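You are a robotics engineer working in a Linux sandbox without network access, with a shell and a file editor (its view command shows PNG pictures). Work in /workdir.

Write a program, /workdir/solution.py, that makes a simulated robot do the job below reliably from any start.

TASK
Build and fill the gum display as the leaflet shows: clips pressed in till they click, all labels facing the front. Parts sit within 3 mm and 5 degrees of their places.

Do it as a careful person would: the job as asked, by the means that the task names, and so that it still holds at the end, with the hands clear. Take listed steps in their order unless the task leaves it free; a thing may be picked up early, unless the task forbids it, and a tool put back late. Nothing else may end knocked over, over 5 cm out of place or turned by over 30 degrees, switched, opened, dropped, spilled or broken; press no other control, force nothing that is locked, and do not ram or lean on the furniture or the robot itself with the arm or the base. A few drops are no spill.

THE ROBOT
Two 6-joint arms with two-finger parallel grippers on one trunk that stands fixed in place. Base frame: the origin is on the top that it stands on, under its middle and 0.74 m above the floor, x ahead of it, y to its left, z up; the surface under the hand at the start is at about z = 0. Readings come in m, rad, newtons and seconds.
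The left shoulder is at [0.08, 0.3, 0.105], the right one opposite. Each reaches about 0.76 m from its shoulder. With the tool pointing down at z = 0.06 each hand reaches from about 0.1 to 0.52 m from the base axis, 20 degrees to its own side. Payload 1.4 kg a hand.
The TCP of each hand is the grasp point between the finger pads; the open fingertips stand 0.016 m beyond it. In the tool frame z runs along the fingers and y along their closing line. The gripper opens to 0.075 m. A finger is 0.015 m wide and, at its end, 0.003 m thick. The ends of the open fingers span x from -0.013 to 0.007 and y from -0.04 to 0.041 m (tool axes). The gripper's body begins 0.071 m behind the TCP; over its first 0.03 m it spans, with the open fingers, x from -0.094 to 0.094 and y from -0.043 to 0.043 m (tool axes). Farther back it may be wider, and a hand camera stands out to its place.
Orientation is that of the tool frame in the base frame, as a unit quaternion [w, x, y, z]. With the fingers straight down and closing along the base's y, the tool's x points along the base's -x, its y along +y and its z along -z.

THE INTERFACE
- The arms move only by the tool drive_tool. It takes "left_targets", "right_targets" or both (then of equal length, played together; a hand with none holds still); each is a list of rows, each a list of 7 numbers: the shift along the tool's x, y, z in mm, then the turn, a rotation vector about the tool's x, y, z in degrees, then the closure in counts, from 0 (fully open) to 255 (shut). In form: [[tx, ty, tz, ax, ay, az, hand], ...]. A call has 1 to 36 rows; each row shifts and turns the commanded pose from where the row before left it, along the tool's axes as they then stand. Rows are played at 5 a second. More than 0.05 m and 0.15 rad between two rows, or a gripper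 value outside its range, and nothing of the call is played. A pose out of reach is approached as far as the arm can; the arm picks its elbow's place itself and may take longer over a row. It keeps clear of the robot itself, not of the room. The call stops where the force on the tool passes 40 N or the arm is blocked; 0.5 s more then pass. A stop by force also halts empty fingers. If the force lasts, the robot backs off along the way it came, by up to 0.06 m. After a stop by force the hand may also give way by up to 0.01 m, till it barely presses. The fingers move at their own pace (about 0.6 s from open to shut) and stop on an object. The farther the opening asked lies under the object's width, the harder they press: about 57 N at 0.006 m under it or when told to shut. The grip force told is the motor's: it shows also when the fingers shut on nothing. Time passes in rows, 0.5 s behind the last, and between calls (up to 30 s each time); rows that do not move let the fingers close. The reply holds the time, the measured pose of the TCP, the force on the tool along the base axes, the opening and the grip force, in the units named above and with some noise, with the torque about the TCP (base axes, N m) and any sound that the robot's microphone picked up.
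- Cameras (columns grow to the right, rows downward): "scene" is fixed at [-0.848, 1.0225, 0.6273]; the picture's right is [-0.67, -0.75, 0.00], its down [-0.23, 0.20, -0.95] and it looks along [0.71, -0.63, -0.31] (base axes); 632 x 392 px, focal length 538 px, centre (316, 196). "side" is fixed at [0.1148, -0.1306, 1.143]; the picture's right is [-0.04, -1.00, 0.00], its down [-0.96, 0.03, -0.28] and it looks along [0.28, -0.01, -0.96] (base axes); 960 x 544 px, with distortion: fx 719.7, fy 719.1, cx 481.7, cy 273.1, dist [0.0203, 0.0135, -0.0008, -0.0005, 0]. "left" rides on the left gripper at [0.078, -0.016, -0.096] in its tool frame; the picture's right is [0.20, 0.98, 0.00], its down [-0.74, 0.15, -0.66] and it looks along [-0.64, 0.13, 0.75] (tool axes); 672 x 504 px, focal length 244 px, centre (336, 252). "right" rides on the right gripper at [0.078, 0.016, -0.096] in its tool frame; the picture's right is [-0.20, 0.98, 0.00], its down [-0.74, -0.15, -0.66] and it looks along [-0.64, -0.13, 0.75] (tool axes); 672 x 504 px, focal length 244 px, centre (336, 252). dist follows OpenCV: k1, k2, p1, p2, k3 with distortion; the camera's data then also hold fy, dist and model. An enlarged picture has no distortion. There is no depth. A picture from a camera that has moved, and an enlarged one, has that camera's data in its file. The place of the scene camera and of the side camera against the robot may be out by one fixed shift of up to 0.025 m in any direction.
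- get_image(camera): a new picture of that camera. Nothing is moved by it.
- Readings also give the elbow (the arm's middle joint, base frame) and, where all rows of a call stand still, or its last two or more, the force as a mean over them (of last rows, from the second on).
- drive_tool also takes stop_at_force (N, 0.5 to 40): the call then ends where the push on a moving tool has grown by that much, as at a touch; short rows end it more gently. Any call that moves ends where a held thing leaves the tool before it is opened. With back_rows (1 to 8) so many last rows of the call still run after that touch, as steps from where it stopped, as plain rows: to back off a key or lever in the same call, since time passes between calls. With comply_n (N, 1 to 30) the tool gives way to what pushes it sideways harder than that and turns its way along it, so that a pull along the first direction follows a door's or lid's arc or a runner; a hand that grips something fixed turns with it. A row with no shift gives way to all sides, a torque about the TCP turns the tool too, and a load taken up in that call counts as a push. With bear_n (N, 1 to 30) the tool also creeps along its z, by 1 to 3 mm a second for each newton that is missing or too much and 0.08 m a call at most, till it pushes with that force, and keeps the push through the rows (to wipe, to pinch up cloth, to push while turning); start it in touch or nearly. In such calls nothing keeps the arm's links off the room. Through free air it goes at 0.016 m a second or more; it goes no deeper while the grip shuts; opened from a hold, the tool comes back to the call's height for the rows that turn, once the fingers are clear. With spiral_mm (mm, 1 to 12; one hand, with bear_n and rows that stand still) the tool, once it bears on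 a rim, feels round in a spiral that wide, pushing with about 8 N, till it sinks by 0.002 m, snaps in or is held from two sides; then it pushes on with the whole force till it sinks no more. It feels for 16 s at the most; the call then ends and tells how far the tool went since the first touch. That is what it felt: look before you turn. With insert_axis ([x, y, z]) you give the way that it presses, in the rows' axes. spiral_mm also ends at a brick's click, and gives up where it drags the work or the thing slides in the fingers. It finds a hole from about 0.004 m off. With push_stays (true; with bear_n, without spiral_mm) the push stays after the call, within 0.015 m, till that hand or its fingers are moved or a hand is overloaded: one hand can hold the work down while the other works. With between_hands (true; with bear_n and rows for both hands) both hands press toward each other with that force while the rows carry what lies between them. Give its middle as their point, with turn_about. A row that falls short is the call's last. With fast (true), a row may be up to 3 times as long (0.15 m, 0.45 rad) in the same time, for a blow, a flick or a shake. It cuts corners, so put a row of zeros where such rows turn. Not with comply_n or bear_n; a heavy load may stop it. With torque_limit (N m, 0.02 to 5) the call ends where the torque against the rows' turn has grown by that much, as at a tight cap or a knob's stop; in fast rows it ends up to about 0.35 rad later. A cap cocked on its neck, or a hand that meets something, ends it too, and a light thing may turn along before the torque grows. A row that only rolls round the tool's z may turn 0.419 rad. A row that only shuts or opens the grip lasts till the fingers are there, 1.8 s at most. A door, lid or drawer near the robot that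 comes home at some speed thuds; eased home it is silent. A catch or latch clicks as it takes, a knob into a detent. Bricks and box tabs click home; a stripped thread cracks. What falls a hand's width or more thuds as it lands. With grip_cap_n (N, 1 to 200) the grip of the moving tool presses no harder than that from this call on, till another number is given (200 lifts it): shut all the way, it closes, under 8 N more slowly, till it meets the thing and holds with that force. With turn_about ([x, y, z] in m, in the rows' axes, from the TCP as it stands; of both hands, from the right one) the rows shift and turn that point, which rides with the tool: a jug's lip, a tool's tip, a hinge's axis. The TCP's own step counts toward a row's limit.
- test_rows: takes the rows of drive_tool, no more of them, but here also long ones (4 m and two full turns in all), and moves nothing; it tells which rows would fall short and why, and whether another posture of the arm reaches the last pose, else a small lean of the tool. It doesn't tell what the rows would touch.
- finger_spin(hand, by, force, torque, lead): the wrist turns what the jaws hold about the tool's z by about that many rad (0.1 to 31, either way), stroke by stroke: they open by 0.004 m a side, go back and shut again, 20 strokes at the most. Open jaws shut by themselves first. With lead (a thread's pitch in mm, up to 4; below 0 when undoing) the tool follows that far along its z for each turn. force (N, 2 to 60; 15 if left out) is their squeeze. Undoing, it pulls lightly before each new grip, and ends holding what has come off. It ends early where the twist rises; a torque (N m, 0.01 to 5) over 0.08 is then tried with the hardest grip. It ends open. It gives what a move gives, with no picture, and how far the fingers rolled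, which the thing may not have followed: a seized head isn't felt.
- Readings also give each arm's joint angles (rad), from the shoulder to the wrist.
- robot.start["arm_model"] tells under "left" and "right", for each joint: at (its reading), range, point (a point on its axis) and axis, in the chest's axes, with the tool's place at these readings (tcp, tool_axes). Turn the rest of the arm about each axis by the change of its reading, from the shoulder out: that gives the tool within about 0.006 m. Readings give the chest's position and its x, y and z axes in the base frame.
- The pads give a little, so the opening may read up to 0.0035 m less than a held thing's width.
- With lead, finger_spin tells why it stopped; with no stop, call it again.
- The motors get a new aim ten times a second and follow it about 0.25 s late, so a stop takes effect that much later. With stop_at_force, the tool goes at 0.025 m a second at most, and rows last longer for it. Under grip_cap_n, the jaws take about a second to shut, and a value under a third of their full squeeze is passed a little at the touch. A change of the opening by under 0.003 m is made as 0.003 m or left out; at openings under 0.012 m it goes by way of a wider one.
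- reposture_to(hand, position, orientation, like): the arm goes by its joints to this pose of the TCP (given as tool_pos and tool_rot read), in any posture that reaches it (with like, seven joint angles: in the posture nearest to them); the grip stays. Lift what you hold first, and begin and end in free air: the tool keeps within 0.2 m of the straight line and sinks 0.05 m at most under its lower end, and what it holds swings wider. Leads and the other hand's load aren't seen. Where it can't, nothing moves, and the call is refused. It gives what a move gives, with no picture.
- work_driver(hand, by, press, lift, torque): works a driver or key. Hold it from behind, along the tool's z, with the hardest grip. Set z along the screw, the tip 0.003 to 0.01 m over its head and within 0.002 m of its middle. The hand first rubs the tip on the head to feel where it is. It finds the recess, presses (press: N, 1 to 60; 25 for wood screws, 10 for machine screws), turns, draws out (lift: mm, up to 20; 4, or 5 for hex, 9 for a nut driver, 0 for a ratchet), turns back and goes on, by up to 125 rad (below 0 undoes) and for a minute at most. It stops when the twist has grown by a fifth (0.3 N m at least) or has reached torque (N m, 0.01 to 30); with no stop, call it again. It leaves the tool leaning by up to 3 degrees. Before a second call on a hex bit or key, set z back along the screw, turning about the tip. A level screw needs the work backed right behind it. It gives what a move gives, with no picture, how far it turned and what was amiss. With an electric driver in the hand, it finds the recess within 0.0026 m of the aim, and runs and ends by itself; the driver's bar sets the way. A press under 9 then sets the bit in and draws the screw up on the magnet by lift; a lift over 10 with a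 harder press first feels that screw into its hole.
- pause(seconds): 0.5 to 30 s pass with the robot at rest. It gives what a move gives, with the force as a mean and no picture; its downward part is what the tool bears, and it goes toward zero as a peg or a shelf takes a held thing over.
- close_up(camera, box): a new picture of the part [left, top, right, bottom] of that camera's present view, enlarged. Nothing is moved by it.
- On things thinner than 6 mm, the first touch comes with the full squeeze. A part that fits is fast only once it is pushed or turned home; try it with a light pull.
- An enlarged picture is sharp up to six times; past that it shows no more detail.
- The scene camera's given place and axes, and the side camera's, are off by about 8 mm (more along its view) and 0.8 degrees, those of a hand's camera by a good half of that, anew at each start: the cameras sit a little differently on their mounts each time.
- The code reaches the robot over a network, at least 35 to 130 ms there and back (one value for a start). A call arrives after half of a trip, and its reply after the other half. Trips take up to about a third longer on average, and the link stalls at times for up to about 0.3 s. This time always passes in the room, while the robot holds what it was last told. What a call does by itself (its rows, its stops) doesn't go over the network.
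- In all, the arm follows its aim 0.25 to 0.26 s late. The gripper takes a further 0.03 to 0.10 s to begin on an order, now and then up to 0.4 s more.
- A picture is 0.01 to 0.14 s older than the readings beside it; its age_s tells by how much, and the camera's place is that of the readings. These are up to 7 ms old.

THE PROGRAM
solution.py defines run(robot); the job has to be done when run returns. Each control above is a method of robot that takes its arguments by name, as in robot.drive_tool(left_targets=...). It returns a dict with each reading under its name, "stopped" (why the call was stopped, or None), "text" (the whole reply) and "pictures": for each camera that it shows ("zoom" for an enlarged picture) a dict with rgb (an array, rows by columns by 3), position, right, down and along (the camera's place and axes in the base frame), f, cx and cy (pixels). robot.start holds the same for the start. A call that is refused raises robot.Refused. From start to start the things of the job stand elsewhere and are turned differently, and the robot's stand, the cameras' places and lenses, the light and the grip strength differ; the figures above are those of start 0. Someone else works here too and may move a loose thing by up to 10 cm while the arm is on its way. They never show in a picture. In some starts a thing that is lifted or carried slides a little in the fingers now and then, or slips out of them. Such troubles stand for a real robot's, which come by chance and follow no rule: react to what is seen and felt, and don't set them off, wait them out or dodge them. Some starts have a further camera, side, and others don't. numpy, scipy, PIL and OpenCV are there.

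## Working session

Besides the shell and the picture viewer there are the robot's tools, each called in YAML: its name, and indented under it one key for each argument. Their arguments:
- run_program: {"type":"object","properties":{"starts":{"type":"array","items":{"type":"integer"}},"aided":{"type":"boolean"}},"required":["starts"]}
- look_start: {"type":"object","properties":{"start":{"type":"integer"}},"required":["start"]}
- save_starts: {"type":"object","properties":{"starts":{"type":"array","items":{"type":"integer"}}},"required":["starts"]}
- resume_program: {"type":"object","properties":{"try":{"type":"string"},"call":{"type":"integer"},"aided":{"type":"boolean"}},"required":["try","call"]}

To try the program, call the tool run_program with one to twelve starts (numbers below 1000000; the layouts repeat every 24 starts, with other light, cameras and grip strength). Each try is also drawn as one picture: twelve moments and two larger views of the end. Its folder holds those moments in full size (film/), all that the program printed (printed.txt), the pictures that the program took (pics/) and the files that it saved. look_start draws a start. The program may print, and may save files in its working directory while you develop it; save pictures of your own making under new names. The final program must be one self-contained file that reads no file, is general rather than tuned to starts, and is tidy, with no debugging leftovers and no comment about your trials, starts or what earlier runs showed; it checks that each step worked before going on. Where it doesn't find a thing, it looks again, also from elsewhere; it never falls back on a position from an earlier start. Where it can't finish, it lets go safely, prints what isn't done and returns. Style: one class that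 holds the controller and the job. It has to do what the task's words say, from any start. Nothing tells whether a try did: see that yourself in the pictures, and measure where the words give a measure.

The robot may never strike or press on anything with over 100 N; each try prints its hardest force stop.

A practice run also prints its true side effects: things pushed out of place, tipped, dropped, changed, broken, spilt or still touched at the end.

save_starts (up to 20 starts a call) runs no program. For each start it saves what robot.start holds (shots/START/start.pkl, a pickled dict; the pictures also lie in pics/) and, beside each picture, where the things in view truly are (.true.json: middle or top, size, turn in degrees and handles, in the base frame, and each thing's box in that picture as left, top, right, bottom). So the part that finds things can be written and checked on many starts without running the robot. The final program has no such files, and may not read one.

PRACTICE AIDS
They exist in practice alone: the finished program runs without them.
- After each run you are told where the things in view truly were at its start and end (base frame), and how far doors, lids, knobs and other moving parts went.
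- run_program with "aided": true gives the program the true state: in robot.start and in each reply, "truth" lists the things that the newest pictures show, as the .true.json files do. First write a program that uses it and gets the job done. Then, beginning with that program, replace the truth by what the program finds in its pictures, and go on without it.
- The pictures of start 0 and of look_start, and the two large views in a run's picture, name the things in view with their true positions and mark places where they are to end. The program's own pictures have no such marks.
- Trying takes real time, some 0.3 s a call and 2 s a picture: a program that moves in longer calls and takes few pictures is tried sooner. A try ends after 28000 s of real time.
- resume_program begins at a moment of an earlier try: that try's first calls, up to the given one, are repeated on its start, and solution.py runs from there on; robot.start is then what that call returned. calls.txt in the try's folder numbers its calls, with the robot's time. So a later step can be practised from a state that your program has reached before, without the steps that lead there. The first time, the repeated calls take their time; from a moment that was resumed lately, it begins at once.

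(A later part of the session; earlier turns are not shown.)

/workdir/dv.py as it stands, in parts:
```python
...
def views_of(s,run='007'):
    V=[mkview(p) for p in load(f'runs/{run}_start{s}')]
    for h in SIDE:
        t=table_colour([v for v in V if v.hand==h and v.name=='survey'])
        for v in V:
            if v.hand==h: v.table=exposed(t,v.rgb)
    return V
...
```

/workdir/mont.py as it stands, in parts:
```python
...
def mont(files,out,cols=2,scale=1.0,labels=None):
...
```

```bash
cd /workdir && cat src/e_space.py src/f_grips.py
```

```text
# ---------------------------------------------------------------- free space

def obstacle(T, corners, round_=False):
    """The box, or upright cylinder, at pose T that holds these corners."""
    low, high = corners.min(0), corners.max(0)
    half = (high - low) / 2
    radius = half[0] * round_
    centre, extent = apply(T, low + half), abs(T[:3, :3]) @ half
    return Record(axes=T[:3, :3], centre=centre, half=half - [radius, radius, 0], radius=radius,
                  low=centre - extent, high=centre + extent)


def obstacles_of(shape, T):
    return [obstacle(T, solid, len(solid) > 99) for solid in shape.solids]


def clearance(points, radii, obstacles, balls=None, enough=0.03):
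    """For each set of spheres, its least distance to the obstacles and to further spheres."""
    flat, radii = points.reshape(-1, 3), np.broadcast_to(radii, points.shape[:-1]).ravel()
    least = np.full(len(flat), enough)
    low, high = flat.T - (radii + enough), flat.T + (radii + enough)
    lowest, highest = low.min(1, initial=9), high.max(1, initial=-9)

    def within(a, b):
        if (a > highest).any() or (b < lowest).any():
            return []
        near = np.flatnonzero((low[2] < b[2]) & (low[1] < b[1]) & (high[1] > a[1]))
        return near[(low[0, near] < b[0]) & (high[0, near] > a[0])]

    for thing in obstacles:
        near = within(thing.low, thing.high)
        if len(near):
            x, y, z = (abs((flat[near] - thing.centre) @ thing.axes) - thing.half).T
            out = np.hypot(x.clip(0), y.clip(0)) + np.maximum(x, y).clip(max=0) - thing.radius
            out = np.hypot(out.clip(0), z.clip(0)) + np.maximum(out, z).clip(max=0)
            least[near] = np.minimum(least[near], out - radii[near])
    for group in np.array_split(balls, len(balls) // 12 + 1) if balls is not None else ():
        near = within((group[:, :3] - group[:, 3:]).min(0), (group[:, :3] + group[:, 3:]).max(0))
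        if len(near):
            least[near] = np.minimum(least[near], (cdist(flat[near], group[:, :3]) - group[:, 3]).min(1) - radii[near])
    return least.reshape(points.shape[:-1]).min(-1)


def chain(a, b, radius, count):
    return np.c_[np.linspace(a, b, count), np.full(count, radius)] * MM


def finger_balls():
    rows, sections = [], np.array(FINGER_SECTIONS)[::-1].T
    for z in (14.2, 10.5, 6, 1, -5, -12, -20, -30, -41, -53):
        x0, x1, inner, outer = (np.interp(z, sections[0], column) for column in sections[1:5])
        r = (outer - inner) / 2
        count = round((x0 - x1 - 1.5 * r) / max(4.5, 1.9 * r)) + 1
        rows.append(chain([x0 - 0.8 * r, inner + r, z], [x1 + 0.8 * r, inner + r, z], r, count))
    return np.concatenate(rows)


FINGER_BALLS = finger_balls()
HAND_BALLS = np.concatenate([chain([-2, y, -75], [-85, y, -75], 17, 5) for y in (-33, -11, 11, 33)]
                            + [chain([87, -15, -106], [87, 15, -106], 21, 3), chain([60, 0, -114], [0, 0, -120], 20, 3),
                               chain([-78, 0, -100], [-44, 0, -110], 26, 2), chain([-44, 0, -112], [-44, 0, -140], 36, 2)])
LINK_BALLS = (chain([0, 0, 140], [0, 0, 264], 50, 3), chain([30, 0, 50], [245, 0, 60], 46, 6),
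              chain([-25, 0, -74], [25, 0, -74], 44, 2))
FIXTURES = [obstacle(turn(1, -12 * DEG, [-0.04, 0, 0]), slab(60, 60, 0, 900) * MM, True),
            obstacle(shift([-0.04, 0, 0]), slab(120, 120, 0, 90) * MM, True)]
FIXTURES += [obstacle(shift(arm_root(hand) * [1, 1, 0]), solid * MM, round_) for hand in SIDE
             for solid, round_ in ((slab(76, 204, 0, 22), False), (slab(110, 110, 0, 145), True))]
JOINT_LEVERS = np.array([0.45, 0.45, 0.4, 0.26, 0.2, 0.13])
ROOM = 0.022


def tool_balls(opening, load=()):
    """Spheres (x, y, z, radius) that stand for the gripper and the points of its load."""
    finger = FINGER_BALLS + [0, opening / 2, 0, 0]
    return np.r_[finger, finger * [1, -1, 1, 1], HAND_BALLS, np.c_[np.reshape(load, (-1, 3)), np.zeros(len(load))]]


def placed(T, balls):
    return np.c_[apply(T, balls[:, :3]), balls[:, 3]]


def arm_balls(hand, q, tool):
    return np.concatenate([placed(T, balls) for T, balls in zip(links(hand, q), (*LINK_BALLS, tool))])


def room(space, q):
    """The free distance round an arm in each of these postures."""
    groups = (*LINK_BALLS, space.tool)
    frames = links(space.hand, q)
    points = np.concatenate([apply(T, balls[:, :3]) for T, balls in zip(frames, groups)], 1)
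    radii = np.concatenate(groups)[:, 3]
    free = np.minimum(clearance(points, radii, space.obstacles, space.other), (points[..., 2] - radii).min(1) - space.floor)
    outer = space.tool[norm(space.tool[:, :3] + WRIST_TO_TCP) > 0.11][::3]
    for T, balls in zip(frames, LINK_BALLS[:2]):
        local, axis = apply(inv(T) @ frames[3], outer[:, :3]) - balls[0, :3], balls[-1, :3] - balls[0, :3]
        apart = norm(local - (local @ axis / dot(axis, axis)).clip(0, 1)[..., None] * axis)
        free = np.minimum(free, 2 * ((apart - outer[:, 3]).min(1) - balls[0, 3]))
    return free


def stride(a, b):
    return norm((a - b) * JOINT_LEVERS)


def raised(space, q, height):
    """The posture with the TCP that much higher, tilted where the joints' limits ask for it."""
    goal, weights = shift(height * Z) @ forward(space.hand, q), np.repeat([1, 0.04], 3)
    free = np.ones(6)
    for _ in range(8):
        J = jacobian(space.hand, q) * weights[:, None] * free
        q = q + np.linalg.solve(J.T @ J + 2e-4 * np.eye(6), J.T @ (gap(goal, forward(space.hand, q)) * weights)).clip(-0.3, 0.3)
        free = free * ((q > space.low) & (q < space.high))
        q = q.clip(space.low, space.high)
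    return q


def find_path(space, start, goal, rng, growth=0.15):
    """Postures between which the arm can go straight in joint space, or None."""
    ends = room(space, np.array([start, goal])) - 2 * MM

    def passable(a, b):
        q = np.linspace(a, b, int(stride(a, b) / 0.012) + 2)
        wanted = np.minimum(ends[0] + growth * stride(q, start), ends[1] + growth * stride(q, goal)).clip(max=ROOM)
        return all((room(space, q[k::3]) >= wanted[k::3]).all() for k in range(min(3, len(q))))

    if passable(start, goal):
        return [start, goal]
    trees = [[[start]], [[goal]]]
    for tree, height in product(trees, (0.03, 0.03, 0.04, 0.05, 0.07, 0.08)):
        above_it = raised(space, tree[-1][-1], height)
        if passable(tree[-1][-1], above_it):
            tree.append(tree[-1] + [above_it])
    pairs = sorted(product(*trees), key=lambda pair: len(pair[0]) ** 2 + len(pair[1]) ** 2)
    path = next((a + b[::-1] for a, b in pairs if passable(a[-1], b[-1])), None)
    for attempt in range(0 if path else 500):
        tree, other = trees[attempt % 2], trees[1 - attempt % 2]
        aim = (start + rng.random() * (goal - start) + rng.normal([0, -0.3, -0.1, 0, 0, 0], 0.6)).clip(space.low, space.high)
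        branch = min(tree, key=lambda b: stride(b[-1], aim) * rng.uniform(1, 1.5))
        step = branch[-1] + (aim - branch[-1]) * min(1, rng.uniform(0.02, 0.2) / stride(aim, branch[-1]))
        if passable(branch[-1], step):
            tree.append(branch + [step])
            twin = min(other, key=lambda b: stride(b[-1], step) * rng.uniform(1, 1.5))
            if passable(step, twin[-1]):
                path = (tree[-1] + twin[::-1])[::-1 if attempt % 2 else 1]
                break
    if not path:
        return find_path(space, start, goal, rng, growth / 4) if growth > 0.02 else None
    for _ in range(16):
        i, j = np.sort(rng.integers(len(path) - 1, size=2))
        a, b = (path[k] + rng.random() * (path[k + 1] - path[k]) for k in (i, j))
        if i < j and passable(a, b):
            path = path[:i + 1] + [a, b] + path[j + 1:]
    return path


def paced(hand, path, step=0.045):
    """Postures along a path, one for each row of a drive."""
    q = np.concatenate([np.linspace(a, b, int(stride(a, b) / 0.002) + 2) for a, b in zip(path, path[1:])])
    T = forward(hand, q)
    moves = gap(T[1:], T[:-1])
    effort = np.max([norm(moves[:, :3]) / step, norm(moves[:, 3:]) / 0.14, abs(np.diff(q, axis=0)).max(1) / 0.2], 0)
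    spent = np.r_[0, np.cumsum(effort)]
    marks = np.linspace(0, spent[-1], int(spent[-1]) + 2)[1:]
    return np.stack([np.interp(marks, spent, joint) for joint in q.T], 1)


def viewpoints(hand, target, distances, rng, count=3000):
    """Random postures in which the hand's camera sees a point from above, beyond the fingertips."""
    bearing = np.arctan2(*(target - arm_root(hand))[1::-1])
    pitch, lean, roll, across, down, distance = rng.uniform([-1.7, -1.1, -2, -0.6, -0.6, distances[0]],
                                                            [0.2, 1.1, 2, 0.6, -0.3, distances[1]], (count, 6)).T
    T = turn(2, bearing) @ turn(1, pitch) @ turn(0, lean) @ POINT_DOWN @ turn(2, roll)
    seen = unit(np.c_[across, down, np.ones(count)]) * distance[:, None]
    T[:, :3, 3] = target - (T @ nominal_mount(hand) @ shift(seen))[:, :3, 3]
    steepness = ((T @ nominal_mount(hand))[:, 2, 3] - target[2]) / distance
    q = inverse(hand, T)
    keep = (slack(q) > 0.08) & (steepness > 0.6)
    return q[keep], steepness[keep]


# ---------------------------------------------------------------- ways to hold each kind of part

def pinches(close, inward, tips, tilts, width, opening, cost, seats=False, depth=0.0):
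    """Tool poses in a part's frame that close along one axis and reach inward to the given points (mm)."""
    grips = []
    for tip, tilt, across in product(tips, tilts, (close, -close)):
        along = rot(close * tilt * DEG) @ inward
        corner = 0 if depth else 5.85 * abs(np.sin(tilt * DEG))
        T = pose(np.c_[np.cross(across, along), across, along], (tip - corner * inward) * MM)
        grips.append(Record(pose=T @ shift([0.85 * MM, 0, depth * MM - FINGER_TIP]), width=width * MM,
                            opening=opening * MM, cost=cost + 0.5 * (tilt / 45) ** 2, seats=seats))
    return grips


def fan(limit, step=15):
    return np.arange(-limit, limit + 1, step)


def flange_pinches(places, cost, blade=2.0):
    return [grip for side in (1, -1)
            for grip in pinches(Z, -side * Y, [(x, side * blade, 2.4) for x in places], fan(45), 4.8, 22, cost)]


def strip_grips(places, end):
    grips = pinches(Y, -Z, [(x, 0, 9) for x in (-12, 0, 12)], fan(50, 10), 2.6, 20, 0, True)
    grips += pinches(Y, -Z, [(x, 0, 9) for x in (-end, end)], fan(60, 20), 2.6, 20, 0.3)
    return grips + flange_pinches(places, 0.5)
```

```bash
cd /workdir && cat src/x_exp.py src/x2.py
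```

```text
import pickle,time
np.set_printoptions(precision=2,suppress=True,linewidth=200)
U=np.r_[[1e3]*3,[180/np.pi]*3]
BASE=base_shape()
SH={'divider':divider_shape(),'rail':rail_shape(),'ticket':ticket_shape(),'pusher':pusher_shape(),'pot':pot_shape(),'sign':sign_shape(),'base':BASE}
COL={'divider':'white','rail':'teal','pusher':'black','sign':'teal','base':'dark'}
class Exp:
    def __init__(s,robot):
        s.robot=robot;s.rng=np.random.default_rng(0);s.log=open('log.txt','w');s.data=[];s.S=[];s.obs=[]
        s.arms={h:Record(hand=h,errors=np.zeros(20),mount=nominal_mount(h),grip=0,table=None) for h in SIDE}
        s.read(robot.start)
        for a in s.arms.values(): a.aim=a.q
    def p(s,*a): print(*a,file=s.log,flush=True)
    def read(s,r):
        s.r=r
        for h,a in s.arms.items():
            j=r[h+'_joint angles'];k=-SIDE[h];a.q=np.array([k*j[0],j[1],j[3],j[4],k*(j[5]-np.pi/2),k*j[6]]);a.opening=r[h+'_opening']
            a.force=np.array(r.get(h+'_mean force',r[h+'_contact_force']));a.torque=np.array(r[h+'_wrist_torque'])
    def tool(s,a): return forward(a.hand,true_joints(a.errors,a.q))
    def toread(s,a,q):
        r=q
        for _ in range(3): r=r+q-true_joints(a.errors,r)
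        return r
    def play(s,a,Q,**k):
        for i in range(0,len(Q),36):
            T=forward(a.hand,np.r_[[a.aim],Q[i:i+36]]);D=inv(T[:-1])@T[1:]
            rows=np.c_[D[:,:3,3]/MM,rotvec(D[:,:3,:3])/DEG,np.full(len(D),a.grip)].tolist()
            s.read(s.robot.drive_tool(**{a.hand+'_targets':rows},**k));a.aim=Q[i:i+36][-1]
            s.data.append((a.hand,a.aim,a.q,a.force,a.torque,s.r['time_s']))
            if s.r['stopped'] or 'lick' in s.r['text'] or 'ound' in s.r['text']: s.p('TEXT',[l for l in s.r['text'].split('\n') if not l.startswith(('left_','right_','chest'))],[k for k in s.r if not k.startswith(('left','right','chest'))])
    def goq(s,a,q,step=.045): s.play(a,paced(a.hand,[a.aim,np.array(q)],step))
    def go(s,a,T,load=()):
        o=s.arms[OTHER[a.hand]]
        sp=Record(hand=a.hand,tool=tool_balls(a.opening,load),obstacles=FIXTURES+s.obs,other=arm_balls(o.hand,true_joints(o.errors,o.q),tool_balls(o.opening)),floor=0,low=JOINT_LOW+.06,high=JOINT_HIGH-.06)
        q=inverse(a.hand,T) if T.ndim==2 else T;assert slack(s.toread(a,q))>0,q
        t0=time.time();path=find_path(sp,true_joints(a.errors,a.aim),q,s.rng);s.p('path',len(path),'%.2f'%(time.time()-t0))
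        s.play(a,paced(a.hand,[a.aim]+[s.toread(a,q) for q in path[1:]]))
    def settle(s,a,T,n=4,tol=.4,step=.02):
        q=s.toread(a,inverse(a.hand,T))
        for i in range(n):
            s.goq(a,a.aim+(q-a.q),step);e=gap(s.tool(a),T)*U;s.p(' settle',e,(a.aim-a.q)/DEG,a.force)
            if norm(e[:3])<tol and norm(e[3:])<tol: break
    def grip(s,a,w,**k):
        a.grip=float(np.clip(255*(1-w/.075),0,255));t=s.r['time_s'];s.play(a,a.aim[None],**k);s.p('grip',w,a.opening,s.r[a.hand+'_grip_force'],'%.1f s'%(s.r['time_s']-t))
    def look(s,a,pts=None):
        if pts is None: p=s.robot.get_image(camera=a.hand)['pictures'][a.hand]
        else:
            u=project(a.lens,apply(inv(s.tool(a)@a.mount),pts));lo,hi=u.min(0).clip(0),np.minimum(u.max(0),[672,504]);size=np.array([672,504])*np.clip(((hi-lo+40)/[672,504]).max(),1/5,1)
            lo=((lo+hi-size)/2).clip(0,[672,504]-size);p=s.robot.close_up(camera=a.hand,box=[*lo.tolist(),*(lo+size).tolist()])['pictures']['zoom']
        u,_,vt=np.linalg.svd(np.c_[p['right'],p['down'],p['along']]);C=pose(u@vt,p['position']);q=inverse(a.hand,C@inv(nominal_mount(a.hand)))
        v=Record(rgb=p['rgb'].astype(np.float32),focal=p['f'],centre=np.array([p['cx'],p['cy']])-.5,hand=a.hand,q=q,opening=a.opening,tones=None,maps={},table=None)
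        if pts is None: a.lens=v
        s.place(v);return v
    def place(s,v):
        a=s.arms[v.hand];v.tool=forward(a.hand,true_joints(a.errors,v.q));v.pose=v.tool@a.mount
        if a.table is not None and v.table is None: v.table=exposed(a.table,v.rgb)
        v.cov=cv2.dilate(paint(v,gripper_solids(v.opening),v.tool),np.ones((int(v.focal/35),)*2,np.uint8))
    def fit(s,sh,col,H,pr,v,name=None,cov=None):
        si=[(v,v.cov if cov is None else cov)]
        r=max((refine(sh,search(sh,col,g,pr,si,s.rng),g,pr*4,si) for g in H),key=lambda r:r.quality)
        if name:
            im=v.rgb.astype(np.uint8)[...,::-1].copy()
            for u in outline(sh,r.pose,*si[0]).pixels: cv2.circle(im,tuple((u*8).round().astype(int)),7,(0,0,255),-1,cv2.LINE_AA,3)
            cv2.imwrite(f'fit_{len(s.data):03d}_{name}.jpg',im)
        return r
    def calib(s):
        s.truth=s.robot.start['truth'];t=[t for t in s.truth if t['name']=='display base'][0];s.B=TB=turn(2,t['yaw']*DEG,[*t['centre'][:2],0])
        s.obs=[obstacle(shift([*t['centre'][:2],0]),slab(*[1e3*max(t['size'][:2])]*2,0,2e3*t['centre'][2])*MM,True) for t in s.truth]
        for h,a in s.arms.items(): s.goq(a,[a.q[0],-.1,1.5,1.4,0,a.q[5]])
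        s.goq(s.arms['left'],[1.3,-.2,1.5,1.5,0,0])
        for h in ('right','left'):
            a=s.arms[h];v=s.look(a);a.table=table_colour([v]);s.place(v);sh=fingers_shape(.075);pr=spread(4,.35);si=[(Record(**{**vars(v),'pose':nominal_mount(h)}),0*v.cov)]
            f=refine(sh,search(sh,'dark',np.eye(4),pr,si,s.rng),np.eye(4),pr,si);a.fingers=Record(pose=f.pose,root=np.linalg.cholesky(f.covariance+spread(.3,.1)));a.mount=true_mount(a,a.errors);s.p(h,f.quality,gap(f.pose,np.eye(4))*U)
            if h=='right': s.arms['left'].fingers=a.fingers
            Q,_=viewpoints(h,TB[:3,3],(.28,.38),s.rng);Q=Q[forward(h,Q)[:,2,3]>.2];Q=Q[room(Record(hand=h,tool=tool_balls(.075),obstacles=FIXTURES+s.obs,other=None,floor=0),Q)>.02];P=[Q[0]];s.p(len(Q))
            for k in range(4): P.append(Q[cdist(Q,P).min(1).argmax()])
            for q in sorted(P,key=lambda q:q[5]):
                s.go(a,q);v=s.look(a,apply(s.B,BASE.corners));J=jacobian(h,v.q,apply(inv(v.tool),s.B[:3,3]))
                r=s.fit(BASE,'dark',[s.B]*3,J@J.T*(1.2*DEG)**2+spread(3,.3),v,'base');s.p('base',r.quality,gap(r.pose,s.B)*U)
                if r.quality>.7: s.S.append(sighting(v,r,BASE.centre));s.B=calibrate(s.arms,s.S,s.B)
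            s.go(a,np.array([1.3*SIDE[h],-.2,1.5,1.3,0,0]))
        s.p('base err',gap(s.B,TB)*U,*[a.errors for a in s.arms.values()])
    def guess(s,t):
        k=t['name'].split()[-1];sh=SH[k];p=[*t['centre'][:2],0];y=t['yaw']*DEG
        return sh,COL.get(k,t['name'].split()[0]),[turn(2,y+j*np.pi/2,p)@R for R in rest_poses(sh) if abs(np.arccos(R[2,2])/DEG-t['tilt'])<6 and R[2,1]>-.01 and abs(R[2,0])<.5 for j in range(4)]
    def near(s,x,y): return min(s.truth,key=lambda t:norm(np.array(t['centre'][:2])-[x,y]))
KP=np.array([80,80,80,10,10,10.])
def best(s,a,P,G,extra=0):
    T=np.array([g.pose for g in G]);c=np.array([g.cost for g in G])+extra
    for k,p in enumerate(P):
        W=p@T;sl=np.minimum(slack(inverse(a.hand,W)),slack(inverse(a.hand,shift(.04*Z)@W)));b=tool_balls(.02)
        c=c+99*(sl<.08)+99*((apply(W,b[:,:3])[...,2]-b[:,3]).min(1)<.001)
    s.p('best',c.min());return G[c.argmin()]
def line(s,a,T,step=.02,**k):
    q=s.toread(a,inverse(a.hand,T));s.play(a,paced(a.hand,[a.aim,q],step),**k)
def pick(s,a,t,G,goal=None):
    sh,col,H=s.guess(t);c=np.array(t['centre']);Q,st=viewpoints(a.hand,c,(.24,.28),s.rng);Q=Q[(forward(a.hand,Q)[:,2,3]>.12)&(st>.8)]
    s.go(a,Q[stride(Q,a.q).argmin()]);v=s.look(a,np.concatenate([apply(h,sh.corners) for h in H]));r=s.fit(sh,col,H,spread([7,7,4],[1,1,3]),v,'far')
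    g=best(s,a,[r.pose]+([goal] if goal is not None else []),G);a.grip=255*(1-g.opening/.075)
    s.go(a,r.pose@g.pose@shift(-.035*Z));return take(s,a,sh,col,r.pose,g,spread(3,1))
def take(s,a,sh,col,P,g,pr,giver=None):
    v=s.look(a,apply(P,sh.corners));cov=None
    if giver: cov=v.cov|cv2.dilate(paint(v,gripper_solids(giver.opening),s.tool(giver)),np.ones((15,15),np.uint8))
    r=s.fit(sh,col,[P]*2,pr,v,'pre',cov);s.p('pre',r.quality,gap(r.pose,P)*U,np.sqrt(np.diag(r.covariance))*U)
    T=r.pose@g.pose;line(s,a,T@shift(-.012*Z));s.settle(a,T,3,1.0);s.grip(a,0);s.p('closed',gap(s.tool(a),T)*U,a.force)
    if giver:
        s.grip(giver,.02);line(s,giver,s.tool(giver)@shift(-.04*Z));s.go(giver,np.array([.9*SIDE[giver.hand],-.2,1.5,1.3,0,0]))
    else: line(s,a,shift(.04*Z)@T)
    s.p('lifted',a.opening)
    P=s.tool(a)@inv(g.pose);v=s.look(a,apply(P,sh.corners));P=v.tool@inv(g.pose);r=s.fit(sh,col,[P]*2,spread([2,1,2],[2,4,1],v.tool[:3,:3]),v,'hand')
    H=inv(v.tool)@r.pose;s.p('inhand',r.quality,gap(H,inv(g.pose))*U,np.sqrt(np.diag(r.covariance))*U);return sh,col,H,g
def insert(s,a,sh,col,H,local):
    T=s.B@local@inv(H);s.go(a,shift(.05*Z)@T,apply(H,sh.corners));line(s,a,shift(.012*Z)@T);s.settle(a,shift(.010*Z)@T,1)
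    v=s.look(a);cov=v.cov|cv2.dilate(paint(v,sh.solids,v.tool@H),np.ones((7,7),np.uint8));b=s.fit(BASE,'dark',[s.B],spread(3,.7),v,'base',cov);s.p('base',b.quality,gap(b.pose,s.B)*U,np.sqrt(np.diag(b.covariance))*U)
    v=s.look(a,apply(v.tool@H,sh.corners));r=s.fit(sh,col,[v.tool@H],spread([1,.5,1],[1,2,.5],v.tool[:3,:3]),v,'hand2');s.p('inhand',r.quality,gap(inv(v.tool)@r.pose,H)*U);H=inv(v.tool)@r.pose
    W=b.pose@local;T=W@inv(H);s.settle(a,shift(.007*Z)@T,3,.5);s.settle(a,shift(.004*Z)@T,1);s.settle(a,shift(.001*Z)@T,1)
    q=s.toread(a,inverse(a.hand,T));J=jacobian(a.hand,q,H[:3,3])
    for F in (3,6,10,15,20,25,30):
        s.goq(a,q-F*J[2]/KP);s.p('press',F,gap(inv(W)@s.tool(a)@H,np.eye(4))*U,a.force,a.opening)
        if 'lick' in s.r['text']: break
    v=s.look(a,apply(v.tool@H,sh.corners));r=s.fit(sh,col,[v.tool@H],spread([1,.5,1],[1,2,.5],v.tool[:3,:3]),v,'pressed');s.p('inhand',r.quality,gap(inv(v.tool)@r.pose,H)*U)
    s.goq(a,q);s.grip(a,.018);line(s,a,T@shift(-.05*Z))
def handover(s,a,b,sh,col,H,G,goal):
    ga=placed(inv(H),tool_balls(.022));tb=tool_balls(.022);T=np.array([g.pose for g in G])
    cl=clearance(apply(T,tb[:,:3]),tb[:,3],[],ga);g=best(s,b,[goal],G,99*(cl<.004)-50*cl);s.p('hands apart',cl[[x is g for x in G]])
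    P=pose(Rotation.random(5000,random_state=1).as_matrix(),s.rng.uniform([.27,-.06,.16],[.38,.06,.24],(5000,3)))
    qa,qb=inverse(a.hand,P@inv(H)),inverse(b.hand,P@g.pose);ok=(slack(qa)>.25)&(slack(qb)>.25)&(slack(inverse(b.hand,P@g.pose@shift(-.06*Z)))>.1)&((P@inv(H))[:,2,2]<-.2)&((P@g.pose)[:,2,2]<-.2)
    k=np.where(ok,np.nan_to_num(stride(qa,a.q)+stride(qb,inverse(b.hand,goal@g.pose))),99).argmin();s.p('stations',ok.sum())
    s.go(a,qa[k],apply(H,sh.corners));P=s.tool(a)@H;b.grip=255*(1-g.opening/.075);s.obs+=obstacles_of(sh,P);s.go(b,P@g.pose@shift(-.06*Z));del s.obs[-len(sh.solids):]
    return take(s,b,sh,col,P,g,spread(4,1.5),a)
def run(robot):
    s=Exp(robot);s.calib();a=s.arms['right'];l=s.arms['left'];G=strip_grips((-45,-25,0,25,45),40);GS=[g for g in G if g.seats]
    s.obs=[o for o,t in zip(s.obs,s.truth) if 'pot' in t['name'] or 'sign' in t['name']]+[obstacle(np.eye(4),slab(2000,2000,-50,30)*MM)]
    z=BASE_TOP-POCKET_DEPTH
    L=turn(2,np.pi/2,np.array([99,10,z])*MM);sh,col,H,g=pick(s,a,s.near(.381,0),GS,s.B@L);insert(s,a,sh,col,H,L)
    L=turn(2,np.pi/2,np.array([33,10,z])*MM);sh,col,H,g=pick(s,l,s.near(.254,.359),flange_pinches((-40,40),0))
    sh,col,H,g=handover(s,l,a,sh,col,H,GS,s.B@L);insert(s,a,sh,col,H,L)
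    s.go(a,np.array([0,-.2,1.5,1.5,-.6,1.9]));s.look(a,apply(s.B,BASE.corners))
    pickle.dump(s.data,open('data.pkl','wb'))
```

```bash
cd /workdir && cat dv.py t1.py tr.py data.py mont.py; ls runs runs/007_start0 runs/007_start0/pics | head -120
```

```text
# dev helpers
import pickle,glob,os,sys,time
for f in ('a_geo','b_shapes','c_vision','d_cal'): exec(open(f'/workdir/src/{f}.py').read())
from mont import mont
from data import load
from tr import truth
np.set_printoptions(precision=2,suppress=True,linewidth=200)
U=np.r_[[1e3]*3,[180/np.pi]*3]
def campose(p):
    u,_,vt=np.linalg.svd(np.c_[p['right'],p['down'],p['along']]);return pose(u@vt,p['position'])
def mkview(p,table=None):
    h=p['cam'];C=campose(p)
    return Record(rgb=p['rgb'].astype(np.float32),focal=p['f'],centre=np.array([p['cx'],p['cy']])-.5,pose=C,hand=h,q=inverse(h,C@inv(nominal_mount(h))),opening=p['r'][h+'_opening'],table=table,tones=None,maps={},name=p['name'],thing=p.get('thing'))
def draw(view,items,covered=None,crop=None,scale=1):
    im=(view.rgb/view.table.mean()*170).clip(0,255).astype(np.uint8)[...,::-1].copy()
    if covered is None: covered=np.zeros(im.shape[:2],np.uint8)
    L=[outline(s,T,view,covered) for s,T in items];o=np.zeros(2)
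    if crop:
        P=np.concatenate([l.pixels for l in L]+[np.zeros((0,2))])
        if not len(P): P=np.array([[0,0],[672,504]])
        c=(P.min(0)+P.max(0))/2;w=max(np.ptp(P,axis=0).max()*.6,30);o=c-w;scale=crop/2/w
        im=cv2.warpAffine(im,np.c_[np.eye(2)*scale,-o*scale],(crop,crop),flags=cv2.INTER_CUBIC)
    elif scale!=1: im=cv2.warpAffine(im,np.c_[np.eye(2)*scale,o],(int(672*scale),int(504*scale)),flags=cv2.INTER_CUBIC)
    for l in L:
        for u,sg in zip(l.pixels,l.signed): cv2.circle(im,tuple(((u-o)*scale*8).round().astype(int)),7,(0,0,255) if sg else (255,80,0),-1,cv2.LINE_AA,3)
    return im
def views_of(s,run='007'):
    V=[mkview(p) for p in load(f'runs/{run}_start{s}')]
    for h in SIDE:
        t=table_colour([v for v in V if v.hand==h and v.name=='survey'])
        for v in V:
            if v.hand==h: v.table=exposed(t,v.rgb)
    return V
from scipy.spatial import cKDTree
import inspect
def defaults(fn): return {k:v.default for k,v in inspect.signature(fn).parameters.items()}
def tune(fn,P,cases,free=None,rounds=8,damp=1.0,minq=0.0):
    """cases: Records with pose, guess, prior, sights"""
    P=dict(P);free=free or list(P)
    for it in range(rounds):
        sh=fn(**P);eps=.02;alt=[fn(**{**P,k:P[k]+eps}).edges for k in free];trees=[cKDTree(a[:,:3]) for a in alt]
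        H=np.eye(len(free))*damp;g=np.zeros(len(free));Q=[]
        for c in cases:
            r=refine(sh,c.pose,c.guess,c.prior,c.sights);c.pose=T=r.pose;c.q=r.quality;Q.append(r.quality)
            if r.quality<minq: continue
            seen=[l for l in (outline(sh,T,*s) for s in c.sights) if len(l.points)>5]
            if not seen: continue
            J=np.concatenate([line_jacobian(l,T,sh.centre) for l in seen]);pts=np.concatenate([l.points for l in seen])
            reach=5 if it<rounds//2 else 2.5
            off,cl=np.concatenate([nearest_edges(l,reach) for l in seen],1)
            K=[]
            for a,t in zip(alt,trees):
                d,i=t.query(pts);dp=(a[i,:3]-pts)*(d<eps*3e-3)[:,None];K.append(dot(J[:,:3],dp@T[:3,:3].T)/eps)
            K=np.array(K).T;sc=np.maximum(reach/2.5,0.3*MM*norm(J[:,:3]));w=cl/(1+(off/sc)**2)**(1 if it<rounds//2 else 2)/sc**2
            A=J.T@(J*w[:,None])+np.linalg.inv(c.prior);B=J.T@(K*w[:,None]);b=J.T@(w*off)+np.linalg.inv(c.prior)@gap(c.guess,T,sh.centre)
            H+=K.T@(K*w[:,None])-B.T@np.linalg.solve(A,B);g+=K.T@(w*off)-B.T@np.linalg.solve(A,b)
        st=np.linalg.solve(H,g).clip(-1.5,1.5)
        for k,x in zip(free,st): P[k]+=1.3*x
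        if it in (0,rounds//2,rounds-2,rounds-1): print('q %.3f'%np.mean(Q),' '.join(f'{k}={P[k]:.2f}' for k in free))
    print('sd',np.sqrt(np.diag(np.linalg.inv(H))))
    return P
def cases(k):
    C=pickle.load(open(f'cases_{k}.pkl','rb'))
    for c in C:
        for v,_ in c.sights: v.rgb=v.rgb.astype(np.float32)
    return C
def show(C,sh,n=8,crop=400,cols=4,out='v/a.png'):
    mont([draw(c.sights[0][0],[(sh,c.pose)],c.sights[0][1],crop=crop) for c in C[:n]],out,cols,labels=['%d %.2f'%(c.s,c.q) for c in C[:n]])
from dv import *
rng=np.random.default_rng(0)
BASE=base_shape()
GRID=np.stack(np.meshgrid(np.arange(-.1,.9,.005),np.arange(-.9,.9,.005),[0.0],indexing='ij'),-1)[:,:,0]
def from_above(view,image,height,covered):
    seen=apply(inv(view.pose),GRID+height*Z);px=project(view,seen)
    ok=in_picture(view,px)&(seen[...,2]>.02)&(sample(covered,px)==0)
    return sample(image,px)*ok,ok
def guess_base(view,covered):
    light,red,blue=tones(view)
    g=colour_map(view,'grey')
    m,ok=from_above(view,2*g-1,.014,covered)
    best=(-1e9,)
    k=(np.mgrid[-36:37,-36:37].transpose(1,2,0)*.005)
    for yaw in np.arange(0,180,7.5)*DEG:
        d=(abs(k@turn(2,yaw)[:2,:2])-[.118,.106]).max(-1)
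        K=((d<0)-.7*((d>.005)&(d<.025))).astype(np.float32)
        r=cv2.filter2D(m,-1,K/(d<0).sum(),borderType=cv2.BORDER_CONSTANT)*(GRID[...,0]>.15)*(GRID[...,0]<.6)*(abs(GRID[...,1])<.5)
        i=np.unravel_index(r.argmax(),r.shape)
        if r[i]>best[0]: best=(r[i],turn(2,yaw,GRID[i]))
    return best
OUT={}
for s in range(12):
    V=views_of(s);S=[v for v in V if v.name=='survey'];M={}
    for h in SIDE:
        O=[v for v in S if v.hand==h and v.opening>.07];sh=fingers_shape(.075);z=np.zeros((504,672),np.uint8);pr=spread(4,.35)
        si=[(Record(**{**vars(v),'pose':nominal_mount(h)}),z) for v in O]
        M[h]=refine(sh,search(sh,'dark',np.eye(4),pr,si,rng),np.eye(4),pr,si)
    t=[t for t in truth(s) if t['name']=='display base'][0];TB=turn(2,t['yaw']*DEG,[*t['centre'][:2],0]);R=[];txt=[]
    for v in S:
        T=forward(v.hand,v.q);v.pose=T@inv(M[v.hand].pose)@nominal_mount(v.hand)
        cov=cv2.dilate(paint(v,gripper_solids(v.opening),T),np.ones((7,7),np.uint8))
        sc,G=guess_base(v,cov)
        if sc<.45: txt.append('(%.2f)'%sc);continue
        pr=spread([6,6,10],[1.5,1.5,3]);rs=[]
        for k in range(4):
            g=G@turn(2,k*np.pi/2);rs.append(refine(BASE,search(BASE,'grey',g,pr,[(v,cov)],rng),g,pr*9,[(v,cov)]))
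        rs.sort(key=lambda r:-r.quality);r=rs[0];e=gap(r.pose,TB)*U
        txt.append('%.2f:%.2f/%.2f %dmm %dd'%(sc,r.quality,rs[1].quality,norm(e[:3]),norm(e[3:])))
        R.append((v.hand,v.q,v.pose,r))
    print(s,'%.2f %.2f'%(M['left'].quality,M['right'].quality),' | '.join(txt));OUT[s]=(M,R,TB)
pickle.dump(OUT,open('cal.pkl','wb'))
import json,glob
def truth(s):
    T={}
    for f in glob.glob(f'shots/{s}/pics/*.true.json'):
        for t in json.load(open(f))['things']:
            T[(t['name'],tuple(t.get('centre',t.get('top'))))]=t
    return sorted(T.values(),key=lambda t:t['name'])
if __name__=='__main__':
    import collections
    A=collections.defaultdict(list)
    for s in range(24):
        for t in truth(s):
            A[t['name']].append((s,t))
    for n in A:
        print(n,set(tuple(t['size']) for s,t in A[n]), set(k for s,t in A[n] for k in t))
        print('  ','; '.join(f"{s}:{int(t['centre'][0]*1000)},{int(t['centre'][1]*1000)},{int(t['centre'][2]*1000)} y{int(t['yaw'])} t{t['tilt']}" for s,t in A[n]))
import pickle,glob,cv2,os
def load(run):
    L=pickle.load(open(run+'/log.pkl','rb'));F=sorted(f for f in glob.glob(run+'/pics/*.png') if not os.path.basename(f).startswith('000'))
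    assert len(L)==len(F)
    for p,f in zip(L,F): p['rgb']=cv2.imread(f)[...,::-1].copy()
    return L
import cv2,sys,numpy as np
def mont(files,out,cols=2,scale=1.0,labels=None):
    ims=[cv2.imread(f) if isinstance(f,str) else f for f in files]
    ims=[cv2.resize(i,None,fx=scale,fy=scale,interpolation=cv2.INTER_AREA if scale<1 else cv2.INTER_CUBIC) for i in ims]
    h=max(i.shape[0] for i in ims);w=max(i.shape[1] for i in ims)
    rows=(len(ims)+cols-1)//cols
    M=np.zeros((rows*h,cols*w,3),np.uint8)
    for k,i in enumerate(ims):
        r,c=divmod(k,cols);M[r*h:r*h+i.shape[0],c*w:c*w+i.shape[1]]=i
        if labels: cv2.putText(M,str(labels[k]),(c*w+5,r*h+18),0,0.6,(0,255,255),2)
    cv2.imwrite(out,M)
if __name__=='__main__':
    import os
    mont(sys.argv[4:],sys.argv[1],int(sys.argv[2]),float(sys.argv[3]),[os.path.basename(f)[:-4] for f in sys.argv[4:]])
runs:
004_start0
005_start0
006_start0
007_start0
007_start1
007_start10
007_start11
007_start2
007_start3
007_start4
007_start5
007_start6
007_start7
007_start8
007_start9
008_start0
009_start0
010_start0
011_start0
012_start0
013_start0
014_start0
015_start0
015_start1
015_start3
015_start5

runs/007_start0:
calls.txt
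film
film.png
log.pkl
pics
printed.txt
solution.py

runs/007_start0/pics:
000_left.json
000_left.png
000_right.json
000_right.png
000_scene.json
000_scene.png
000_side.json
000_side.png
006_right.json
006_right.png
007_zoom.json
007_zoom.png
008_zoom.json
008_zoom.png
010_right.json
010_right.png
011_zoom.json
011_zoom.png
012_zoom.json
012_zoom.png
014_right.json
014_right.png
015_zoom.json
015_zoom.png
016_zoom.json
016_zoom.png
019_right.json
019_right.png
020_zoom.json
020_zoom.png
021_zoom.json
021_zoom.png
024_right.json
024_right.png
025_zoom.json
025_zoom.png
026_zoom.json
026_zoom.png
028_right.json
028_right.png
029_zoom.json
029_zoom.png
030_zoom.json
030_zoom.png
034_left.json
034_left.png
035_zoom.json
035_zoom.png
037_left.json
037_left.png
038_zoom.json
038_zoom.png
039_zoom.json
039_zoom.png
041_left.json
041_left.png
043_zoom.json
043_zoom.png
044_zoom.json
044_zoom.png
046_left.json
046_left.png
047_zoom.json
047_zoom.png
048_zoom.json
048_zoom.png
051_left.json
051_left.png
052_zoom.json
052_zoom.png
053_zoom.json
053_zoom.png
055_left.json
055_left.png
```

View /workdir/start0/pics/000_side.png

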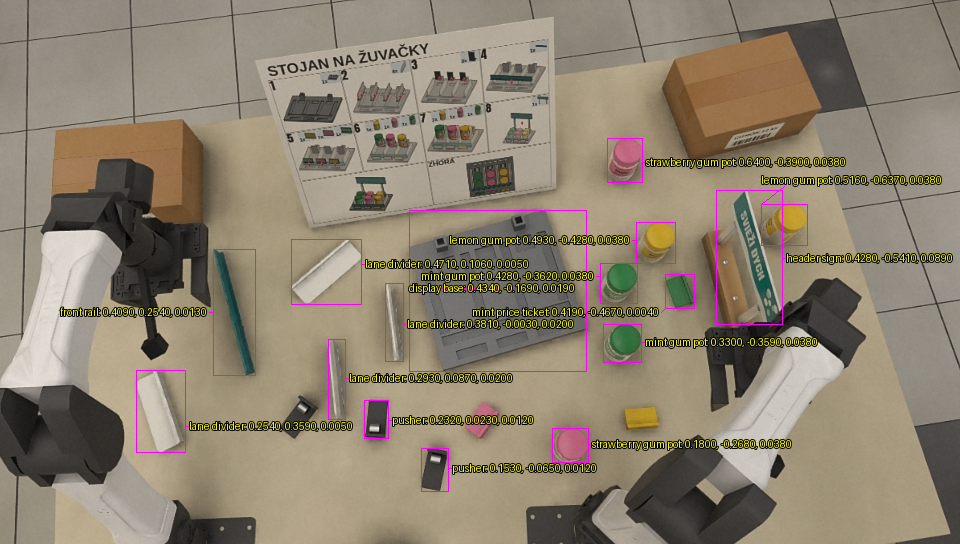

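View /workdir/start0/pics/000_scene.png

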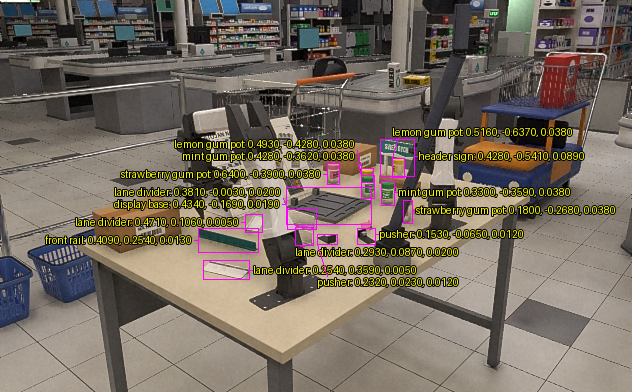

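```bash
cd /workdir && cat t2.py; cat > /tmp/a.py <<'E'
from dv import *
V=views_of(0);S=[v for v in V if v.name=='survey']
mont([v.rgb.astype(np.uint8)[...,::-1].copy() for v in S],'v/a.png',4,0.7,labels=[v.hand+str(i) for i,v in enumerate(S)])
E
PYTHONPATH=. python /tmp/a.py
```

```text
from dv import *
for s in (0,1,3,5):
    L=pickle.load(open(f'runs/015_start{s}/data.pkl','rb'))
    for m in ('still','g1','g.5','dither','slow'):
        E=np.array([gap(forward('left',q),forward('left',g))*U for t,g,a,q in L if t==m]).reshape(-1,5,2,6)
        print(s,m,np.sqrt((E[...,:3]**2).sum(-1).mean((0,2))),np.sqrt((E[...,3:]**2).sum(-1).mean((0,2))))
L=pickle.load(open(f'runs/015_start0/data.pkl','rb'))
for t,g,a,q in L[25:45]: print(t,(q-g)[1]/DEG,(a-q)[1]/DEG)Traceback (most recent call last):
  File "/tmp/a.py", line 1, in <module>
    from dv import *
  File "/workdir/dv.py", line 3, in <module>
    for f in ('a_geo','b_shapes','c_vision','d_cal'): exec(open(f'/workdir/src/{f}.py').read())
                                                      ~~~~^^^^^^^^^^^^^^^^^^^^^^^^^^^^^^^^^^^^^
  File "<string>", line 6, in <module>
ModuleNotFoundError: No module named 'cv2'
```

View /workdir/v/a.png

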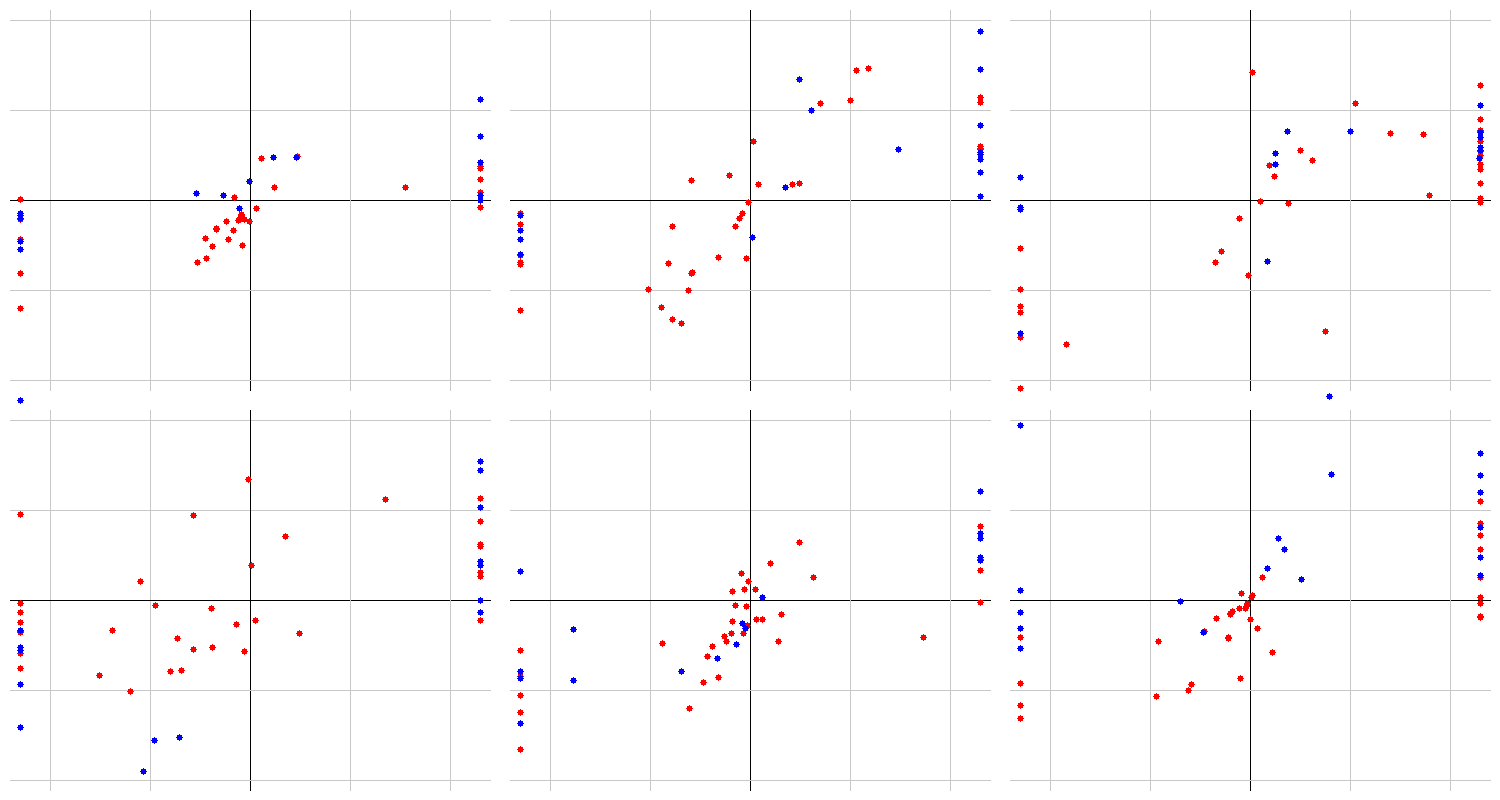

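```bash
cd /workdir && echo $PYTHONPATH; python - < /tmp/a.py
```

```text
(no output)
```

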